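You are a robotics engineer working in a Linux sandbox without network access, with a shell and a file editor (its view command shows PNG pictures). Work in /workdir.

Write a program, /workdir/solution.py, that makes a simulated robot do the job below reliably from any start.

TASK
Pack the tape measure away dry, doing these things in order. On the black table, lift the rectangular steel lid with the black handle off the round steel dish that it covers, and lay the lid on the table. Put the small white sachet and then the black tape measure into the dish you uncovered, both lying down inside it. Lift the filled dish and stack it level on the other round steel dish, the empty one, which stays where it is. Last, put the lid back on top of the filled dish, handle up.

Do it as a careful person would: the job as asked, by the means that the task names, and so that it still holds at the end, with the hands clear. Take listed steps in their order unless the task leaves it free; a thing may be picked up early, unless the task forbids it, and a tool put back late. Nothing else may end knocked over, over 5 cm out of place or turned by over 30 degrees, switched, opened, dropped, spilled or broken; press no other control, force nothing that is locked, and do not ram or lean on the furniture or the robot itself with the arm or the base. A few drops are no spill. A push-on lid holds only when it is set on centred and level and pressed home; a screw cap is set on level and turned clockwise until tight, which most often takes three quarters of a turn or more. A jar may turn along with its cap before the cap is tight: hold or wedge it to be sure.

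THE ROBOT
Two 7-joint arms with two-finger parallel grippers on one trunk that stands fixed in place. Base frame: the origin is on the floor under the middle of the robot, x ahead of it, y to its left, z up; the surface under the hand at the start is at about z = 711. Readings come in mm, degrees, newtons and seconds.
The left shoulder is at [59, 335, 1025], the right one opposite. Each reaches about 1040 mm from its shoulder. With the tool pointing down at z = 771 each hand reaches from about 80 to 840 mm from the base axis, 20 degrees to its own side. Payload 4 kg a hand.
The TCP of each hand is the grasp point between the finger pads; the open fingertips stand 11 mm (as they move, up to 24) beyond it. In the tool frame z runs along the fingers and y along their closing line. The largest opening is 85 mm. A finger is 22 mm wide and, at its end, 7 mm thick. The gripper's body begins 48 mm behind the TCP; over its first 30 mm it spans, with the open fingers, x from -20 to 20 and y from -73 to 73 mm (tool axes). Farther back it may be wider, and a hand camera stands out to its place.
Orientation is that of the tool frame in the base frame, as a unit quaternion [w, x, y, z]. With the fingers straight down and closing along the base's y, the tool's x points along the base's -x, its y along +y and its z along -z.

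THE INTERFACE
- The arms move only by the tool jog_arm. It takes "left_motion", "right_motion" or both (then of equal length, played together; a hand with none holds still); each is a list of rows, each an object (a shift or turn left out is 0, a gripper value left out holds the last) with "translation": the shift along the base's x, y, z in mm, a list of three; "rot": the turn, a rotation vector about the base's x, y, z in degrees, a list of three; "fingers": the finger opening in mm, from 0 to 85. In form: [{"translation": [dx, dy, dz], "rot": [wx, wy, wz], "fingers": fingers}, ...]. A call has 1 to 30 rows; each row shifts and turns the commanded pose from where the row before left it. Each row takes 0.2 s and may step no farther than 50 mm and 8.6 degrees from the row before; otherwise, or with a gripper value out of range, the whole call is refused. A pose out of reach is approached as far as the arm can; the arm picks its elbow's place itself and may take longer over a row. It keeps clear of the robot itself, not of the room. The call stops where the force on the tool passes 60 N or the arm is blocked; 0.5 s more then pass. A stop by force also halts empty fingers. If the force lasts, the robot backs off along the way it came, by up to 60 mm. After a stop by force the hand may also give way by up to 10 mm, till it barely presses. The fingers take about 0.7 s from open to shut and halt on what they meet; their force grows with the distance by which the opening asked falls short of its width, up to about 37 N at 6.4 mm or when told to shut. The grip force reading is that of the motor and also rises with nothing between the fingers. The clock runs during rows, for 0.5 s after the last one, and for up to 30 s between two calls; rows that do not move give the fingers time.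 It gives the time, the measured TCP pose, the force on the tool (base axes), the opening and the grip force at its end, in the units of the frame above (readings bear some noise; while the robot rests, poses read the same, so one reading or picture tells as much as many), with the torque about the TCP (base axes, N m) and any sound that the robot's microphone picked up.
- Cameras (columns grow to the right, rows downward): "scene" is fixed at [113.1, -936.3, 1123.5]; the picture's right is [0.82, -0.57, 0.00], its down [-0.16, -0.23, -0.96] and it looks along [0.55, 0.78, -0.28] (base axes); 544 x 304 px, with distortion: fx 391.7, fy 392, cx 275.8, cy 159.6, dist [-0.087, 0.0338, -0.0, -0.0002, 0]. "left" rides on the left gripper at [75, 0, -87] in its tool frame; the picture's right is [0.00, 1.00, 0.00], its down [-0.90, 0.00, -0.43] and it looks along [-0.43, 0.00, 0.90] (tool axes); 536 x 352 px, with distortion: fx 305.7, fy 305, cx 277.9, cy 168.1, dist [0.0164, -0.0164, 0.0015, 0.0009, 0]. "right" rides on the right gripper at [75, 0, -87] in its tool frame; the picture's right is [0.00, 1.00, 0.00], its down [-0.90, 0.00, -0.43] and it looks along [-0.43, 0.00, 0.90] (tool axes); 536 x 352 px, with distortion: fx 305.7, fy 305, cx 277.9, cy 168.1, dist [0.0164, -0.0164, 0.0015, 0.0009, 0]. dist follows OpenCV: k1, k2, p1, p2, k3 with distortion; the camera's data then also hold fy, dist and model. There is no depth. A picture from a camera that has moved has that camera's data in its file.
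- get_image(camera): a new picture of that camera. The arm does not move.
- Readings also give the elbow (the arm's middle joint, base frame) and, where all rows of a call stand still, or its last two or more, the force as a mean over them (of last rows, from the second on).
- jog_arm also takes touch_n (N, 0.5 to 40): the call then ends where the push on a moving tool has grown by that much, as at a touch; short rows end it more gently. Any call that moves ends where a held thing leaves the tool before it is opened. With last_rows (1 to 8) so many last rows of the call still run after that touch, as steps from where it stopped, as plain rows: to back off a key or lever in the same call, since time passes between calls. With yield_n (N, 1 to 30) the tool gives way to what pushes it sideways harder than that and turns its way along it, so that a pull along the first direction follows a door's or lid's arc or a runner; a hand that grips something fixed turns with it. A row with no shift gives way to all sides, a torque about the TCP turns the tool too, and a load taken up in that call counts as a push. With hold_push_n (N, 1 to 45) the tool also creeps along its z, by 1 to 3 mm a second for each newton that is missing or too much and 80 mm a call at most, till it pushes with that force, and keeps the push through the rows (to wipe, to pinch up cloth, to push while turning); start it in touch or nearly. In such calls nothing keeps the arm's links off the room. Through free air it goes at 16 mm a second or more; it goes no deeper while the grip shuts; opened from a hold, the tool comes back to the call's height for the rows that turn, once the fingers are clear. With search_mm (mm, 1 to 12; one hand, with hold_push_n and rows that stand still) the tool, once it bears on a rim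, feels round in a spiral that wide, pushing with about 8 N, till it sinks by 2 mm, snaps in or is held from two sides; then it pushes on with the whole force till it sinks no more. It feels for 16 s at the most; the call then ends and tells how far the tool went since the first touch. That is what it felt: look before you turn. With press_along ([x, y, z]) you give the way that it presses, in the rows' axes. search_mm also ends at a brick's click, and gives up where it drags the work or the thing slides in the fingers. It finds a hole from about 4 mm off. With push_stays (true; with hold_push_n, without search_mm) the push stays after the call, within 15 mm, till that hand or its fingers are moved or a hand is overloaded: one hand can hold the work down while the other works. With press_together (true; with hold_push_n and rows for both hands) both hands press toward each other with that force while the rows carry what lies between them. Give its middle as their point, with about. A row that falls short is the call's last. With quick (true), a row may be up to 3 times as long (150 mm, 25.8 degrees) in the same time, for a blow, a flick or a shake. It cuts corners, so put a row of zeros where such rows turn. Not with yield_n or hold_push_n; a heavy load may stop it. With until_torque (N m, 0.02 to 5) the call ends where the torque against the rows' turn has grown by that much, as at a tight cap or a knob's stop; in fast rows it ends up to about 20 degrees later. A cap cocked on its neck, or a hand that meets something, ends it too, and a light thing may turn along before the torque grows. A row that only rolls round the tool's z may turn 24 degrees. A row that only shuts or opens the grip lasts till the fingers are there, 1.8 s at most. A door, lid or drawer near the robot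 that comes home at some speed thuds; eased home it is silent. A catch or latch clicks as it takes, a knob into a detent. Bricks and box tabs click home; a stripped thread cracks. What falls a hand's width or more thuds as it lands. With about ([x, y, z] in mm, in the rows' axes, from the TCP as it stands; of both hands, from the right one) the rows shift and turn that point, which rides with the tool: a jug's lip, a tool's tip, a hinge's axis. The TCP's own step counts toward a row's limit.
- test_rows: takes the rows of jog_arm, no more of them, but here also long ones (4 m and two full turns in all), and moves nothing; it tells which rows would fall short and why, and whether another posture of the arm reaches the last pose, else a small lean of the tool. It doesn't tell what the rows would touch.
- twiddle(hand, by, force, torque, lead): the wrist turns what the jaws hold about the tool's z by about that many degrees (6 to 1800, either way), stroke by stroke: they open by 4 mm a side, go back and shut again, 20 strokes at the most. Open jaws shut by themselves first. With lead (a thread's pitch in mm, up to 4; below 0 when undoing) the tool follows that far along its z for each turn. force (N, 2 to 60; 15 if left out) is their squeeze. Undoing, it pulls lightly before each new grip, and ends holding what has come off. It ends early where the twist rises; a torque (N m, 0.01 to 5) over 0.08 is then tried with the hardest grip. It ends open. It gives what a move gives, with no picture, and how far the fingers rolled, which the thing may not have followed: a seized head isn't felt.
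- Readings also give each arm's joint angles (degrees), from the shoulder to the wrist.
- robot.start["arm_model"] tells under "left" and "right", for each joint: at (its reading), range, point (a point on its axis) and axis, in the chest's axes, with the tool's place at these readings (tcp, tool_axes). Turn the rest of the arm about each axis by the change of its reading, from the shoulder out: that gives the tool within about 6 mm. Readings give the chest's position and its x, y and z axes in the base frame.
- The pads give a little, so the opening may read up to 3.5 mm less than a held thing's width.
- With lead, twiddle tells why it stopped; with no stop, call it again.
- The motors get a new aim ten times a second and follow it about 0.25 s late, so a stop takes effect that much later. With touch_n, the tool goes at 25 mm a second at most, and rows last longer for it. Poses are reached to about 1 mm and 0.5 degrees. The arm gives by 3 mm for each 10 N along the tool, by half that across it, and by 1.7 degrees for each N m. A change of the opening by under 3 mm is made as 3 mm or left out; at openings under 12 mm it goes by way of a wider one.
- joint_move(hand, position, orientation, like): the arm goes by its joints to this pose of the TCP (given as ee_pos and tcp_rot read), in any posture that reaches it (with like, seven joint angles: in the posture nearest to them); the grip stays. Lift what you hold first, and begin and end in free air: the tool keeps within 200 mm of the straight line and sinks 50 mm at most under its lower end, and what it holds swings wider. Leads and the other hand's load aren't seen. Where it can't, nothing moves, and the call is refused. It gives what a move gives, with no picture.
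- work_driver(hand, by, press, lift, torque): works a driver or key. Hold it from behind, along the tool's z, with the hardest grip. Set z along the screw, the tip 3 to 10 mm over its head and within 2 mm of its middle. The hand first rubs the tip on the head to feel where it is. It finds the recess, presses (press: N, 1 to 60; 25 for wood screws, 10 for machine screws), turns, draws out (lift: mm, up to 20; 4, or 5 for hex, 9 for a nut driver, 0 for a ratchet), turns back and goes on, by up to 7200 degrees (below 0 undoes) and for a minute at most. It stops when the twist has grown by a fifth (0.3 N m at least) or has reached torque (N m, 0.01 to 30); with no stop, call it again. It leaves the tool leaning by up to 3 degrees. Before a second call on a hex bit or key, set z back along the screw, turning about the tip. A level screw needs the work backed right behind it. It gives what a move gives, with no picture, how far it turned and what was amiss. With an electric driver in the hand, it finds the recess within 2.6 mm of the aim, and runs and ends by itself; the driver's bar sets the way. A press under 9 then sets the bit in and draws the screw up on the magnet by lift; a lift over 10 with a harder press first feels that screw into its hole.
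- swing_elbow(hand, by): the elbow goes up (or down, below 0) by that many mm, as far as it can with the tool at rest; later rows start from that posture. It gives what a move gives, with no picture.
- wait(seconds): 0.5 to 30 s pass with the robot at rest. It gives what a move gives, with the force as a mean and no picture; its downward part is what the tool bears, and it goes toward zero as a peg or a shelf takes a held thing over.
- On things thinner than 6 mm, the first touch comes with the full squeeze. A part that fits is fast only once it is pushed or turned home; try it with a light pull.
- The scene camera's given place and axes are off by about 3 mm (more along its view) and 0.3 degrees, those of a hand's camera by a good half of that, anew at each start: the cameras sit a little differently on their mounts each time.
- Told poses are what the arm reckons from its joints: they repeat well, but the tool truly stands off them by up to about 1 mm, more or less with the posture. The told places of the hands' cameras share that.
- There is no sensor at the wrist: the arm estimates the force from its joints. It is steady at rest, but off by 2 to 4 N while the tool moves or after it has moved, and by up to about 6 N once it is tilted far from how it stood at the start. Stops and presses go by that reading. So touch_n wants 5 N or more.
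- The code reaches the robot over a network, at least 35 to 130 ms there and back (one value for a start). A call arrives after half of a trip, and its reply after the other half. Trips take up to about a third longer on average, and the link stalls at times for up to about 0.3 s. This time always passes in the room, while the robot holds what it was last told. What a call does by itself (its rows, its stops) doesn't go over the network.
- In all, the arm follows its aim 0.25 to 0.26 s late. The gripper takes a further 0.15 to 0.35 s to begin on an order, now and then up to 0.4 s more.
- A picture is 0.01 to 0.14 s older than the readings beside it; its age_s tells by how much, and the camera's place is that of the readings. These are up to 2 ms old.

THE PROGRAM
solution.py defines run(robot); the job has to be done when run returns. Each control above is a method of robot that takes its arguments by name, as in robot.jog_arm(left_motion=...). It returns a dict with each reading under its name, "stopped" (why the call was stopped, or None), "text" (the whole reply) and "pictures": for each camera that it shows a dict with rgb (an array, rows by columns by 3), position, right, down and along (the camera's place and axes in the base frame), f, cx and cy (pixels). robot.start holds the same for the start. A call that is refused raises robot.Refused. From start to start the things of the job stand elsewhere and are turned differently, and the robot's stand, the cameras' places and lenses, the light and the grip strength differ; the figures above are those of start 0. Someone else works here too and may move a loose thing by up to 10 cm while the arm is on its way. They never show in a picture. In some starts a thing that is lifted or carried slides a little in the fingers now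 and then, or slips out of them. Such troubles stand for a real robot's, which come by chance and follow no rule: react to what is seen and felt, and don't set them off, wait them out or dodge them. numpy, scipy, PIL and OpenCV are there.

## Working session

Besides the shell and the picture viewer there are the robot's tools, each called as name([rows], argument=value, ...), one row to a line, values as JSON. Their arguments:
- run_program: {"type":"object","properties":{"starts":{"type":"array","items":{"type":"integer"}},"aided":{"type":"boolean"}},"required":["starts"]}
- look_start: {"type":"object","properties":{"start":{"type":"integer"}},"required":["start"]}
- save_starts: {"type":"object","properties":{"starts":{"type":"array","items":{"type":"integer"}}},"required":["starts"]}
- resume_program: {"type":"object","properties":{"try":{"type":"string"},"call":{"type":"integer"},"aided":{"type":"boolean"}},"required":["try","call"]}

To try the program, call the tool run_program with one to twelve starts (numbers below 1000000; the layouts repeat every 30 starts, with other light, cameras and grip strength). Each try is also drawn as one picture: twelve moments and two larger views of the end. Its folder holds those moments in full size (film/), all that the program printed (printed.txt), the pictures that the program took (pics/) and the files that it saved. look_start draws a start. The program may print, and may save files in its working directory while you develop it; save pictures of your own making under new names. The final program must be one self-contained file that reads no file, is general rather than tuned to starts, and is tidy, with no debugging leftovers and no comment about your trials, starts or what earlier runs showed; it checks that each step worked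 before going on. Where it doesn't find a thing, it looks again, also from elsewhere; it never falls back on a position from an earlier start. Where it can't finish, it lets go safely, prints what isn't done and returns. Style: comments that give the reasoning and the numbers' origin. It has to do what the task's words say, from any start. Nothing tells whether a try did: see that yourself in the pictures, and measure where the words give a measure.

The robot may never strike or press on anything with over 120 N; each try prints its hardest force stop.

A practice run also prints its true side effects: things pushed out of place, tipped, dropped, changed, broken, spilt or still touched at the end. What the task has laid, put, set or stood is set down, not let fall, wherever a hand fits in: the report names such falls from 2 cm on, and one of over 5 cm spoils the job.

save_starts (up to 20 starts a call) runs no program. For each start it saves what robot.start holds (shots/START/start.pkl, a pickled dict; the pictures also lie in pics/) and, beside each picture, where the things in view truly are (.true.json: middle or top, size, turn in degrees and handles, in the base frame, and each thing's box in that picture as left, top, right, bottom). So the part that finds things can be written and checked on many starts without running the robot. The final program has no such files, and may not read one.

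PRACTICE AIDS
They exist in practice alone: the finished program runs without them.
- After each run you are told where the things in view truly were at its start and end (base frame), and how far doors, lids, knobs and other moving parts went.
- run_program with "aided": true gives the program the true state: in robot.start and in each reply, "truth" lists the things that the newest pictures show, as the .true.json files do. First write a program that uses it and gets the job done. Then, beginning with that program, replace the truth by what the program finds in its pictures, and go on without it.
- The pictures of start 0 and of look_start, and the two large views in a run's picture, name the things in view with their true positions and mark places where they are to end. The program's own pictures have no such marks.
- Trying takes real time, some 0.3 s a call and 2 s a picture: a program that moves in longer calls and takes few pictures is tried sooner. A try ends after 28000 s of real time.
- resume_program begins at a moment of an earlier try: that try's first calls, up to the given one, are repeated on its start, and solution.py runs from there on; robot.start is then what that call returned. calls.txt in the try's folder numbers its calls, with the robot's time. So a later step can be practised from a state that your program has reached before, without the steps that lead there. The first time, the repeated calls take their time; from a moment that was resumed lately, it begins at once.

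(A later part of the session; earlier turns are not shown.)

```bash
cd /workdir && wc -l src/*.py && cat src/10_head.py && cat src/2*.py
```

```text
  139 src/10_head.py
  361 src/20_vision.py
  265 src/30_arm.py
  287 src/40_plan.py
  291 src/50_sight.py
  358 src/60_job.py
 1701 total
"""Pack the tape measure away dry.

The lid goes from its dish to a free patch of the table, the sachet and the tape measure go into
the dish, the dish is nested in the spare one, and the lid goes back on top. Things are found by
fitting their outlines to the hand cameras' pictures; each is looked at again just before it is
gripped and after it is let go, and a step that did not come off is done again.

Units: mm, degrees, N; base frame. A tool pose is [x, y, z, heading, pitch, roll]. With all three
angles 0 the fingers point down and the camera stands out toward +x. The heading turns that about
the vertical, the pitch swings the fingertips toward the camera's side, and the roll swings them
along their closing line.
"""
import copy
from contextlib import contextmanager, suppress
from dataclasses import dataclass, field, replace
from functools import partial

import cv2
import numpy as np
from scipy.spatial.transform import Rotation

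# Sizes of the things, measured in the hand cameras' pictures and by touch.
TABLE = 711.0                   # the table's top
LID_SIZE = (182.0, 147.0)       # the handle runs along the long side
LID_EDGE = 6.0                  # the plate's outline over the lid's foot
LID_PLATE = 10.0                # the plate's top, with a margin
LID_BAR = 34.0                  # axis of the handle's bar over the lid's foot
BAR_WIDTH = 8.0
BAR_HALF = 37.0                 # from the lid's middle to the handle's posts
RIM_R, RIM_Z = 75.0, 42.0       # outer radius and height of a dish's rim
FLOOR_R, FLOOR_Z = 62.5, 14.0   # a dish stands on a foot, so its floor is raised
WALL_LEAN = 22.0                # flare of the wall between floor and rim
SACHET_SIZE = (32.0, 40.0, 4.0)
TAPE_SIZE = (56.0, 54.0, 33.0)  # along the belt clip, across it, height with the clip
HEIGHTS = {"lid": LID_BAR + BAR_WIDTH / 2, "dish": RIM_Z, "sachet": SACHET_SIZE[2], "tape": TAPE_SIZE[2]}

UP = np.array([0.0, 0.0, 1.0])
TAPE_MIDDLE = 15 * UP           # of its case, over its foot


class Trouble(Exception):
    """A step did not go as planned; it may be tried again after a new look."""


def wrap(angle, period=360.0):
    return (angle + period / 2) % period - period / 2


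def heading_vector(angle):
    a = np.radians(angle)
    return np.stack([np.cos(a), np.sin(a), np.zeros_like(a)], -1)


def spin(points, angle):
    """Points turned about the z axis; `angle` broadcasts against their leading axes."""
    points = np.asarray(points, float)
    c, s = np.cos(np.radians(angle)), np.sin(np.radians(angle))
    x, y, z = points[..., 0], points[..., 1], points[..., 2]
    return np.stack(np.broadcast_arrays(c * x - s * y, s * x + c * y, z), -1)


def grid(*axes):
    """All combinations of the given values, one to a row."""
    return np.stack(np.meshgrid(*axes, indexing="ij"), -1).reshape(-1, len(axes)).astype(float)


def yaw_and_lean(axes):
    """One or many rotation matrices as a turn about the vertical followed by a lean."""
    lean = np.cross(UP, axes[..., 2])
    size = np.linalg.norm(lean, axis=-1, keepdims=True)
    lean *= np.arctan2(size, axes[..., 2:, 2]) / (size + 1e-9)
    ahead = Rotation.from_rotvec(-lean).apply(axes[..., 0])
    return np.degrees(np.arctan2(ahead[..., 1], ahead[..., 0])), np.degrees(lean[..., :2])


@dataclass
class Thing:
    """Where a thing is: the middle of its foot, its turn, and its lean as a rotation vector; how
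    well that fitted; and the name of its look, for a kind that has more than one."""
    kind: str
    at: np.ndarray
    yaw: float = 0.0
    lean: np.ndarray = field(default_factory=lambda: np.zeros(2))
    score: float = 0.0
    look: str = ""

    @property
    def shape(self):
        return SHAPES[self.look or self.kind]

    @property
    def axes(self):
        return (Rotation.from_rotvec([*self.lean, 0], degrees=True)
                * Rotation.from_euler("z", self.yaw, degrees=True)).as_matrix()

    @property
    def tilt(self):
        return float(np.hypot(*self.lean))

    @property
    def level(self):
        return replace(self, lean=np.zeros(2))

    @property
    def grounded(self):
        """As if it stood on the table right below."""
        return replace(self.level, at=np.array([*self.at[:2], TABLE]))

    def to_base(self, points):
        return np.asarray(points, float) @ self.axes.T + self.at

    def to_local(self, points):
        return (np.asarray(points, float) - self.at) @ self.axes

    def following(self, origin, new_origin, turn):
        """The thing after a rigid move that takes one point to another and turns about it."""
        yaw, lean = yaw_and_lean(turn @ self.axes)
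        return replace(self, at=new_origin + turn @ (self.at - origin),
                       yaw=self.yaw + wrap(yaw - self.yaw), lean=lean)

    def apart(self, other):
        return float(np.hypot(*(self.at - other.at)[:2]))

    def spans(self, points):
        """Whether the points lie within its outline, seen from above."""
        share = self.to_local(points)[..., :2] / np.abs(outline(self.kind)).max(0)[:2]
        return np.linalg.norm(share, 2 if self.kind == "dish" else np.inf, axis=-1) < 1


def outline(kind):
    """Points round a thing's foot, in its own frame."""
    if kind == "dish":
        return RIM_R * heading_vector(np.arange(0, 360, 15))
    size = {"lid": LID_SIZE, "sachet": SACHET_SIZE, "tape": TAPE_SIZE}[kind]
    points = grid(np.linspace(-1, 1, 5), np.linspace(-1, 1, 5), [0])
    points = points[np.abs(points).max(1) == 1] * [size[0] / 2, size[1] / 2, 0]
    return np.vstack([points, [31, -33, 0]]) if kind == "tape" else points      # its hook


# ---------------------------------------------------------------------------------------------
# Seeing
# ---------------------------------------------------------------------------------------------

def fingertip(opening):
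    """How far the fingertips stand beyond the TCP. They swing on an arc: 11 mm open, 24 shut."""
    swing = np.arcsin(opening / 114.3 - 0.087)
    return 11.0 + 53.8 * (np.cos(swing) - np.cos(np.radians(41.0)))


def edge_fields(gray, blur):
    """Four channels: the direction of the brightness gradient, and that direction with its angle
    doubled, which is the same for both sides of a thin line. Their length is near 1 on any clear
    edge and near 0 on the table's mottle, so the light and the contrast hardly matter."""
    level = cv2.GaussianBlur(np.log(gray + 20.0), (0, 0), blur)
    gx, gy = (cv2.Sobel(level, cv2.CV_32F, *d, scale=1 / 8) for d in ((1, 0), (0, 1)))
    size = np.sqrt(gx * gx + gy * gy + 0.03 ** 2)
    gx, gy = gx / size, gy / size
    return np.dstack([gx, gy, cv2.GaussianBlur(np.dstack([gx * gx - gy * gy, 2 * gx * gy]), (0, 0), 1.0)])


def sample(image, pixels):
    """Bilinear look-up at an array of (column, row) with two leading axes; 0 outside."""
    pixels = np.clip(pixels, -1e4, 1e4).astype(np.float32)
    return cv2.remap(image, pixels[..., 0], pixels[..., 1], cv2.INTER_LINEAR)


class View:
    """A hand camera's picture, with the hand's own fingers masked out."""

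    def __init__(self, picture, tcp, axes, opening):
        self.picture = picture
        self.position = np.asarray(picture["position"], float)
        self.frame = np.array([picture["right"], picture["down"], picture["along"]], float)
        self.rgb = np.asarray(picture["rgb"], np.float32)
        self.gray = self.rgb.mean(2)
        self.clear = np.zeros(self.gray.shape, np.float32)
        self.clear[2:-14, 2:-2] = 1     # the gripper's body shows in the lowest rows
        half, tip = opening / 2, fingertip(opening)
        # Corners of the gripper's parts in the tool frame, read off pictures at several openings.
        pad = grid([-12.5, 11.5], [half - 1.2, half + 8.5], [tip + 1, tip - 39])
        finger = np.vstack([grid([-8, 8], [half + 5, half + 13.5], [tip - 14]),
                            grid([-12, 11], [half - 1, half + 16], [tip - 44, tip - 75])])
        link = np.vstack([grid([-10, 11], [half + 5, half + 30], [tip - 42]),
                          grid([-10, 11], [half + 5, half + 62], [tip - 76])])
        body = np.vstack([grid([-20, 0], [half + 5], [tip - 44]), grid([-20, 0], [0], [-45]),
                          grid([-20, 0], [0, half + 5], [-60])])
        for part in (pad, finger, link, body):
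            for side in (1, -1):
                corners = self.project((part * [1, side, 1]) @ axes.T + tcp)
                cv2.fillConvexPoly(self.clear, cv2.convexHull(corners.astype(np.int32)), 0)
        self.sharp, self.softened = edge_fields(self.gray, 0.9), {}

    def edges(self, blur):
        """The edge channels, widened by about `blur` pixels and raised back to their height."""
        blur = round(2 * blur) / 2
        if blur not in self.softened:
            fields = self.sharp * self.clear[..., None]
            if blur:        # a sharp edge's own profile is about 1.4 pixels wide to each side
                fields = cv2.GaussianBlur(fields, (0, 0), blur) * np.float32(np.hypot(1, blur / 1.4))
            self.softened[blur] = fields * self.clear[..., None]
        return self.softened[blur]

    def without(self, things):
        """The same view with these things, and so what they hide, masked out as well."""
        view = copy.copy(self)
        view.clear, view.softened = self.clear.copy(), {}
        for thing in things:
            shell = np.vstack([outline(thing.kind), thing.shape.edges[:, :3]])
            corners = self.project(thing.to_base(shell + 3 * np.sign(shell) * [1, 1, 0]))
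            cv2.fillConvexPoly(view.clear, cv2.convexHull(corners.astype(np.int32)), 0)
        return view

    def for_black(self, clutter):
        """The view made fit for finding the tape's bare case: these points are masked out, and
        edges of tint count too, as the table is bluish and the case is not."""
        view = self.without([])
        for pixel in self.project(clutter).astype(int).tolist():
            cv2.circle(view.clear, pixel, 2, 0, -1)
        rgb = cv2.GaussianBlur(self.rgb, (0, 0), 1.5) + 5
        view.sharp = edge_fields((self.gray + 20) * (rgb[..., 2] / rgb[..., 0]) ** 2 - 20, 0.9)
        return view

    def project(self, points):
        """Pixels of points of the base frame, with the lens's distortion; far off if behind it."""
        p, c = (points - self.position) @ self.frame.T, self.picture
        depth = np.maximum(p[..., 2], 1.0)
        x, y = np.clip(p[..., 0] / depth, -1.5, 1.5), np.clip(p[..., 1] / depth, -1.5, 1.5)
        k1, k2, p1, p2, k3 = c.get("dist", np.zeros(5))
        r2 = x * x + y * y
        bend = np.maximum(1 + r2 * (k1 + r2 * (k2 + r2 * k3)), 0.75)
        u = x * bend + 2 * p1 * x * y + p2 * (r2 + 2 * x * x)
        v = y * bend + p1 * (r2 + 2 * y * y) + 2 * p2 * x * y
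        return np.stack([c["f"] * u + c["cx"], c.get("fy", c["f"]) * v + c["cy"]], -1)

    def flat(self, image, chart, z):
        """The image as it would lie on the level plane at height z, and where that is seen."""
        pixels = self.project(chart.points(z))
        shrink = chart.cell * self.picture["f"] / max(self.position[2] - z, 1.0)
        if shrink > 1.3:
            image = cv2.GaussianBlur(image, (0, 0), 0.35 * shrink)
        seen = (sample(self.clear, pixels) > 0.99).astype(np.uint8)
        return sample(image, pixels), cv2.erode(seen, np.ones((5, 5), np.uint8)).astype(np.float32)


@dataclass
class Chart:
    """A raster over the table: columns run along x, rows along y."""
    low: np.ndarray
    high: np.ndarray
    cell: float

    def points(self, z):
        x, y = np.meshgrid(*(np.arange(self.low[i], self.high[i], self.cell) for i in (0, 1)))
        return np.stack([x, y, np.full_like(x, z)], -1)

    def cells(self, points):
        return (points[..., :2] - self.low) / self.cell


WORK_AREA = (np.array([230.0, -400.0]), np.array([1130.0, 520.0]))     # what the survey shows


def stroke(path, z, spacing, weight, sign):
    """Edge points along a path that runs anticlockwise round a shape: rows of x, y, z, the outward
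    normal, and the weights for an edge that is brighter inside (`sign` 1, darker -1) or any (0)."""
    path = np.asarray(path, float)
    along = np.concatenate([[0], np.cumsum(np.linalg.norm(np.diff(path, axis=0), axis=1))])
    count = max(int(along[-1] / spacing), 1)
    at = (np.arange(count) + 0.5) * along[-1] / count
    before, after = (np.stack([np.interp(at + d, along, path[:, i]) for i in (0, 1)], -1)
                     for d in (-0.5, 0.5))
    tangent = (after - before) / np.linalg.norm(after - before, axis=1, keepdims=True)
    weights = np.array([sign, 1 - abs(sign)]) * weight / count
    return np.column_stack([(before + after) / 2, np.full(count, z), tangent[:, 1], -tangent[:, 0],
                            np.tile(weights, (count, 1))])


def arc(radius, start=0.0, end=360.0, centre=(0.0, 0.0)):
    return centre + radius * heading_vector(np.linspace(start, end, 73))[:, :2]


def rounded_box(length, width, radius, centre=(0.0, 0.0)):
    inner = np.array([length, width]) / 2 - radius
    path = np.vstack([arc(radius, 90 * i, 90 * i + 90, inner * corner + centre)
                      for i, corner in enumerate(([1, 1], [-1, 1], [-1, -1], [1, -1]))])
    return np.vstack([path, path[:1]])


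def dark_line(half_length, y, half_width, z, spacing, weight):
    """Both edges of a dark line that runs along x."""
    return np.vstack([stroke([[-side * half_length, y - side * half_width],
                              [side * half_length, y - side * half_width]], z, spacing, weight / 2, -1)
                      for side in (1, -1)])


def sachet_edges(printed, sign):
    """The outline, and with the weight `printed` the four lines of text."""
    return np.vstack([stroke(rounded_box(31, 38.5, 1), 2, 2, 1 - printed, sign)]
                     + [dark_line(11, y, 1.7, 3, 2.5, printed / 4) for y in (-11.4, -3.5, 3.5, 11.4)])


def case_corners(roll=None):
    """Corners of the tape's case: lying on its clip, or standing on its rim, rolled by `roll`."""
    face = np.vstack([arc(26)[:37:3], [[-26, -23], [-23, -26], [23, -26], [26, -23]]])
    if roll is None:
        return np.vstack([np.column_stack([face, np.full(len(face), z)]) for z in (6, 32)])
    x, z, _ = spin(face[:, [0, 1, 1]], roll).T
    return np.vstack([np.column_stack([x, np.full_like(x, y), z - z.min() + 2]) for y in (-13, 13)])


@dataclass
class Shape:
    """A thing's edges, or the corners of one that only shows as a silhouette; the turn after which
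    they repeat and the step in which to try turns; how far the true edges may stray; the share of
    them that has to be in view; and the score that a true find reaches, 1 being a clear edge."""
    edges: np.ndarray
    period: float
    yaw_step: float
    play: float
    in_view: float
    enough: float


SHAPES = {
    # The bright plate and the dark bar over it.
    "lid": Shape(np.vstack([stroke(rounded_box(*LID_SIZE, 19), LID_EDGE, 5, 0.8, 1),
                            dark_line(33, 0, BAR_WIDTH / 2, LID_BAR, 5, 0.2)]), 180, 3, 0.4, 0.5, 0.65),
    # The rim and the crease round the floor; both mirror the room, so their contrast varies.
    "dish": Shape(np.vstack([stroke(arc(RIM_R - 0.5), RIM_Z, 5, 0.4, 0),
                             stroke(arc(RIM_R), RIM_Z, 5, 0.3, 1),
                             stroke(arc(FLOOR_R - 0.5), FLOOR_Z, 5, 0.3, 0)]), 1, 1, 0.4, 0.35, 0.45),
    "sachet": Shape(sachet_edges(0.25, 1), 180, 7.5, 0.8, 0.6, 0.52),
    # On steel the sachet may look darker than its ground, or brighter, or just the same.
    "sachet on steel": Shape(sachet_edges(0.5, 0), 180, 7.5, 0.7, 0.6, 0.44),
    # The bright belt clip, its dark slot, and the faint outline of the black case.
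    "tape": Shape(np.vstack([stroke(rounded_box(43, 17.5, 1, (0, -2)), 32, 2, 0.5, 1),
                             dark_line(10.5, -2, 2.8, 30, 2, 0.15),
                             stroke(np.vstack([[[27, -22]], arc(27, 0, 180, (0, -2)), [[-27, -24]]]),
                                    23, 3, 0.25, 0),
                             stroke([[-23, -27], [23, -27]], 26, 3, 0.1, 0)]), 360, 7.5, 0.4, 0.7, 0.66),
}
# A tape that has fallen may lie on its clip, or stand on its front, its side or its round back.
TUMBLED = {"upturned": None, "standing 1": 0, "standing 2": 90, "standing 3": 180}
SHAPES.update({look: Shape(case_corners(roll), 360, 20, 0.8, 0.65, 0.44) for look, roll in TUMBLED.items()})


def edge_weights(normal, signed, either):
    """What to multiply the four edge channels by, for edges with these unit normals in a raster."""
    nx, ny = normal[..., 0], normal[..., 1]
    return np.stack([-signed * nx, -signed * ny,
                     either * (nx * nx - ny * ny), either * 2 * nx * ny], -1)


def search(kind, look, view, z, low, high, count=3):
    """The best few places and turns for a level thing with its foot at z, within a box. The view
    is laid flat at the height of each edge, and the shape is slid over the result."""
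    shape = SHAPES[look]
    reach = np.linalg.norm(shape.edges[:, :2], axis=1).max() + 4
    chart = Chart(low - reach, high + reach, 2.0 if reach > 60 else 1.25)
    heights = np.round(shape.edges[:, 2] / 8)
    layers = []
    for height in np.unique(heights):
        edges = shape.edges[heights == height]
        gray, clear = view.flat(view.gray, chart, z + edges[:, 2].mean())
        layers.append((edges, edge_fields(gray, 1.0) * clear[..., None]))
    rim = int(reach / chart.cell)
    rows, columns = np.array(clear.shape) - 2 * rim
    best, turn = np.full((rows, columns), -1, np.float32), np.zeros((rows, columns))
    for yaw in np.arange(0, shape.period, shape.yaw_step):
        score = np.zeros((rows, columns), np.float32)
        for edges, fields in layers:
            offsets = rim + np.round(spin(edges[:, :3], yaw)[:, :2] / chart.cell).astype(int)
            weights = edge_weights(spin(edges[:, [3, 4, 4]], yaw), *edges[:, 5:].T)
            for channel in np.flatnonzero(np.abs(weights).sum(0)):
                kernel = np.zeros((2 * rim + 1, 2 * rim + 1), np.float32)
                np.add.at(kernel, (offsets[:, 1], offsets[:, 0]), weights[:, channel])
                score += cv2.matchTemplate(fields[..., channel], kernel, cv2.TM_CCORR)
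        turn[score > best] = yaw
        best = np.maximum(best, score)
    found, places = [], chart.points(z)[rim:, rim:]
    for _ in range(count):
        row, column = np.unravel_index(np.argmax(best), best.shape)
        found.append(Thing(kind, places[row, column].copy(), turn[row, column], look=look))
        cv2.circle(best, (int(column), int(row)), int(12 / chart.cell), -1, -1)
    return found


def search_tumbled(look, views, z, low, high, count=2):
    """The same for the tape's silhouette, which changes with the place and so is tried at each."""
    shape, found = SHAPES[look], []
    spots = grid(*(np.arange(low[i], high[i], 7.0) for i in (0, 1)), [z])
    spots = spots[sum(sample(view.clear, view.project(spots[None] + 25 * UP))[0] for view in views) > 1.5]
    for yaw in np.arange(0, shape.period, shape.yaw_step) if len(spots) else []:
        score = match(shape, views, np.column_stack([spots, np.tile([yaw, 0, 0], (len(spots), 1))]), 2.5)
        found.append(Thing("tape", spots[np.argmax(score)], yaw, score=score.max(), look=look))
    return sorted(found, key=lambda thing: -thing.score)[:count]


def silhouette(pixels):
    """Points along the hull of each set of pixels, the hull's direction there, and their weights:
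    the outline of a dark thing is not always darker inside, as its bevel may glint."""
    ways = heading_vector(np.arange(0, -360, -15))[:, :2]
    corners = np.take_along_axis(pixels, np.argmax(pixels @ ways.T, 1)[..., None], 1)
    sides = np.tile(np.roll(corners, -1, 1) - corners, (1, 3, 1))
    share = np.linalg.norm(sides, axis=-1)
    share /= share.sum(1, keepdims=True) + 1e-9
    along = np.repeat([1 / 6, 3 / 6, 5 / 6], len(ways))[:, None]
    return np.tile(corners, (1, 3, 1)) + along * sides, sides, -0.3 * share, 0.7 * share


def match(shape, views, states, soft):
    """How well the shape fits the views in each state (x, y, z, yaw, lean about x, about y), its
    edges being allowed `soft` mm of play. What is hidden does not count against it, as long as
    enough of it is in view."""
    edges, total, seen = shape.edges, 0, 0
    axes = (Rotation.from_rotvec(np.pad(states[:, 4:], ((0, 0), (0, 1))), degrees=True)
            * Rotation.from_euler("z", states[:, 3:4], degrees=True)).as_matrix()
    points = edges[:, :3] @ np.swapaxes(axes, 1, 2) + states[:, None, :3]
    for view in views:
        pixels = view.project(points)
        if edges.shape[1] == 3:
            pixels, tangent, signed, either = silhouette(pixels)
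        else:
            onward = (edges[:, [4, 3, 3]] * [-1, 1, 0]) @ np.swapaxes(axes, 1, 2)
            tangent, (signed, either) = view.project(points + onward) - pixels, edges[:, 5:].T
        # Seen from above, with rows running downward, the outside lies to this side.
        normal = tangent[..., ::-1] * [-1, 1] / (np.linalg.norm(tangent, axis=-1, keepdims=True) + 1e-9)
        fields = view.edges(soft * view.picture["f"] / np.linalg.norm(states[0, :3] - view.position))
        fit = (sample(fields, pixels) * edge_weights(normal, signed, either)).sum(2)
        weight = np.abs(signed) + either
        total += np.minimum(fit, weight).sum(1)
        seen += (sample(view.clear, pixels) * weight).sum(1)
    return total / np.maximum(seen, shape.in_view * len(views))


def refine(thing, views, spread, pool=None):
    """The best fit near a guess, by random draws from a shrinking cloud of the given spread, against
    ever sharper edges. A slight pull toward the guess holds still what the pictures leave open."""
    rng, shape = np.random.default_rng(0), thing.shape
    guess, spread = np.array([*thing.at, thing.yaw, *thing.lean]), np.array(spread, float)
    spread[3] *= thing.kind != "dish"
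    if pool is None:
        pool = guess + spread * rng.standard_normal((1200 if spread[4] else 200, 6))
    pool = np.vstack([guess, pool])
    for shrink in (1.0, 0.7, 0.5, 0.35, 0.25, 0.18, 0.12, 0.08, 0.05, 0.0):
        score = match(shape, views, pool, shape.play + 1.6 * max(shrink - 0.12, 0))
        pull = 0.002 * np.minimum(((pool - guess) / np.maximum(spread, 1e-6)) ** 2, 4).sum(1)
        order = np.argsort(pull - score)[:16]
        state, best = pool[order[0]], score[order[0]]
        kin = pool[rng.choice(order, (3, 150 if spread[4] else 60))]
        pool = np.vstack([pool[order], kin[0] + 0.6 * (kin[1] - kin[2])
                          + 0.3 * shrink * spread * rng.standard_normal(kin[0].shape)])
    return replace(thing, at=state[:3], yaw=state[3], lean=state[4:], score=float(best))


def slides(thing, tcp, axes, count=2500):
    """States into which a held thing may have slid: out along the fingers by up to the length of
    the pads' hold, and turned about the fingertips, mostly by its weight's pull."""
    rng, tips = np.random.default_rng(0), tcp + 20 * axes[:, 2]
    spread = {"dish": [18, 8, 3], "lid": [12, 12, 2], "tape": [3, 15, 3]}[thing.kind]
    turns = Rotation.from_rotvec(spread * rng.standard_normal((count, 3)) @ axes.T, degrees=True)
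    shifts = rng.uniform([-5, 0, -2], [5, 0, 20], (count, 3)) @ axes.T
    yaw, lean = yaw_and_lean(turns.as_matrix() @ thing.axes)
    return np.column_stack([tips + turns.apply(thing.at - tips + shifts),
                            thing.yaw + wrap(yaw - thing.yaw), lean])


def paper_likeness(sachet, view):
    """0 to 1. Unlike labels, displays and glints, the sachet is colourless and dark all round."""
    face = sample(view.rgb, view.project(sachet.to_base(outline("sachet")[None] * 0.6)))[0]
    white = np.median(face) + 1
    pixels = view.project(sachet.to_base(np.stack([outline("sachet") * f for f in (1.45, 1.8)])))
    dark = sample(view.gray, pixels)[sample(view.clear, pixels) > 0.99] < 0.6 * white
    return (dark.sum() / max(dark.size, 1)) ** 2 * (np.median(np.ptp(face, axis=1)) < 0.3 * white)


def free_table(views, things):
    """A chart, and for each of its cells the distance to the nearest clutter or table edge, below 0
    within clutter; the given things move in the course of the job and are left out. Bare table is
    dark, colourless and without sharp edges in the views that show it."""
    chart = Chart(*WORK_AREA, 2.0)
    votes, seen = 0, 0
    for view in (view.without(things) for view in views):
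        rgb, clear = view.flat(view.rgb, chart, TABLE)
        gray, dark = rgb.mean(2), np.percentile(view.gray[view.clear > 0], 35)
        sharp = np.linalg.norm(edge_fields(gray, 1.0)[..., :2], axis=2) > 0.82
        coloured = np.ptp(cv2.GaussianBlur(rgb, (0, 0), 1.5), axis=2) > 0.3 * gray + 10
        marks = ((sharp | coloured | (gray > 2.4 * dark)) * clear).astype(np.uint8)
        _, labels, stats, _ = cv2.connectedComponentsWithStats(marks)
        speck = stats[:, 2:4].max(1) * chart.cell < 26      # dust and chips; the sachet is 32 mm
        # Widened, a low black thing's outline coincides in views from different sides.
        marks = cv2.dilate(marks * ~speck[labels], np.ones((3, 3), np.uint8))
        votes, seen = votes + marks * clear, seen + clear
    free = (votes < 0.4 * seen).astype(np.uint8)
    for thing in things:
        corners = chart.cells(thing.to_base(outline(thing.kind) + 9 * np.sign(outline(thing.kind))))
        cv2.fillConvexPoly(free, cv2.convexHull(corners.astype(np.int32)), 1)
    free = np.pad(free[1:-1, 1:-1], 1)
    outside, within = (cv2.distanceTransform(mask, cv2.DIST_L2, 5) for mask in (free, 1 - free))
    return chart, (outside - within) * chart.cell
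```

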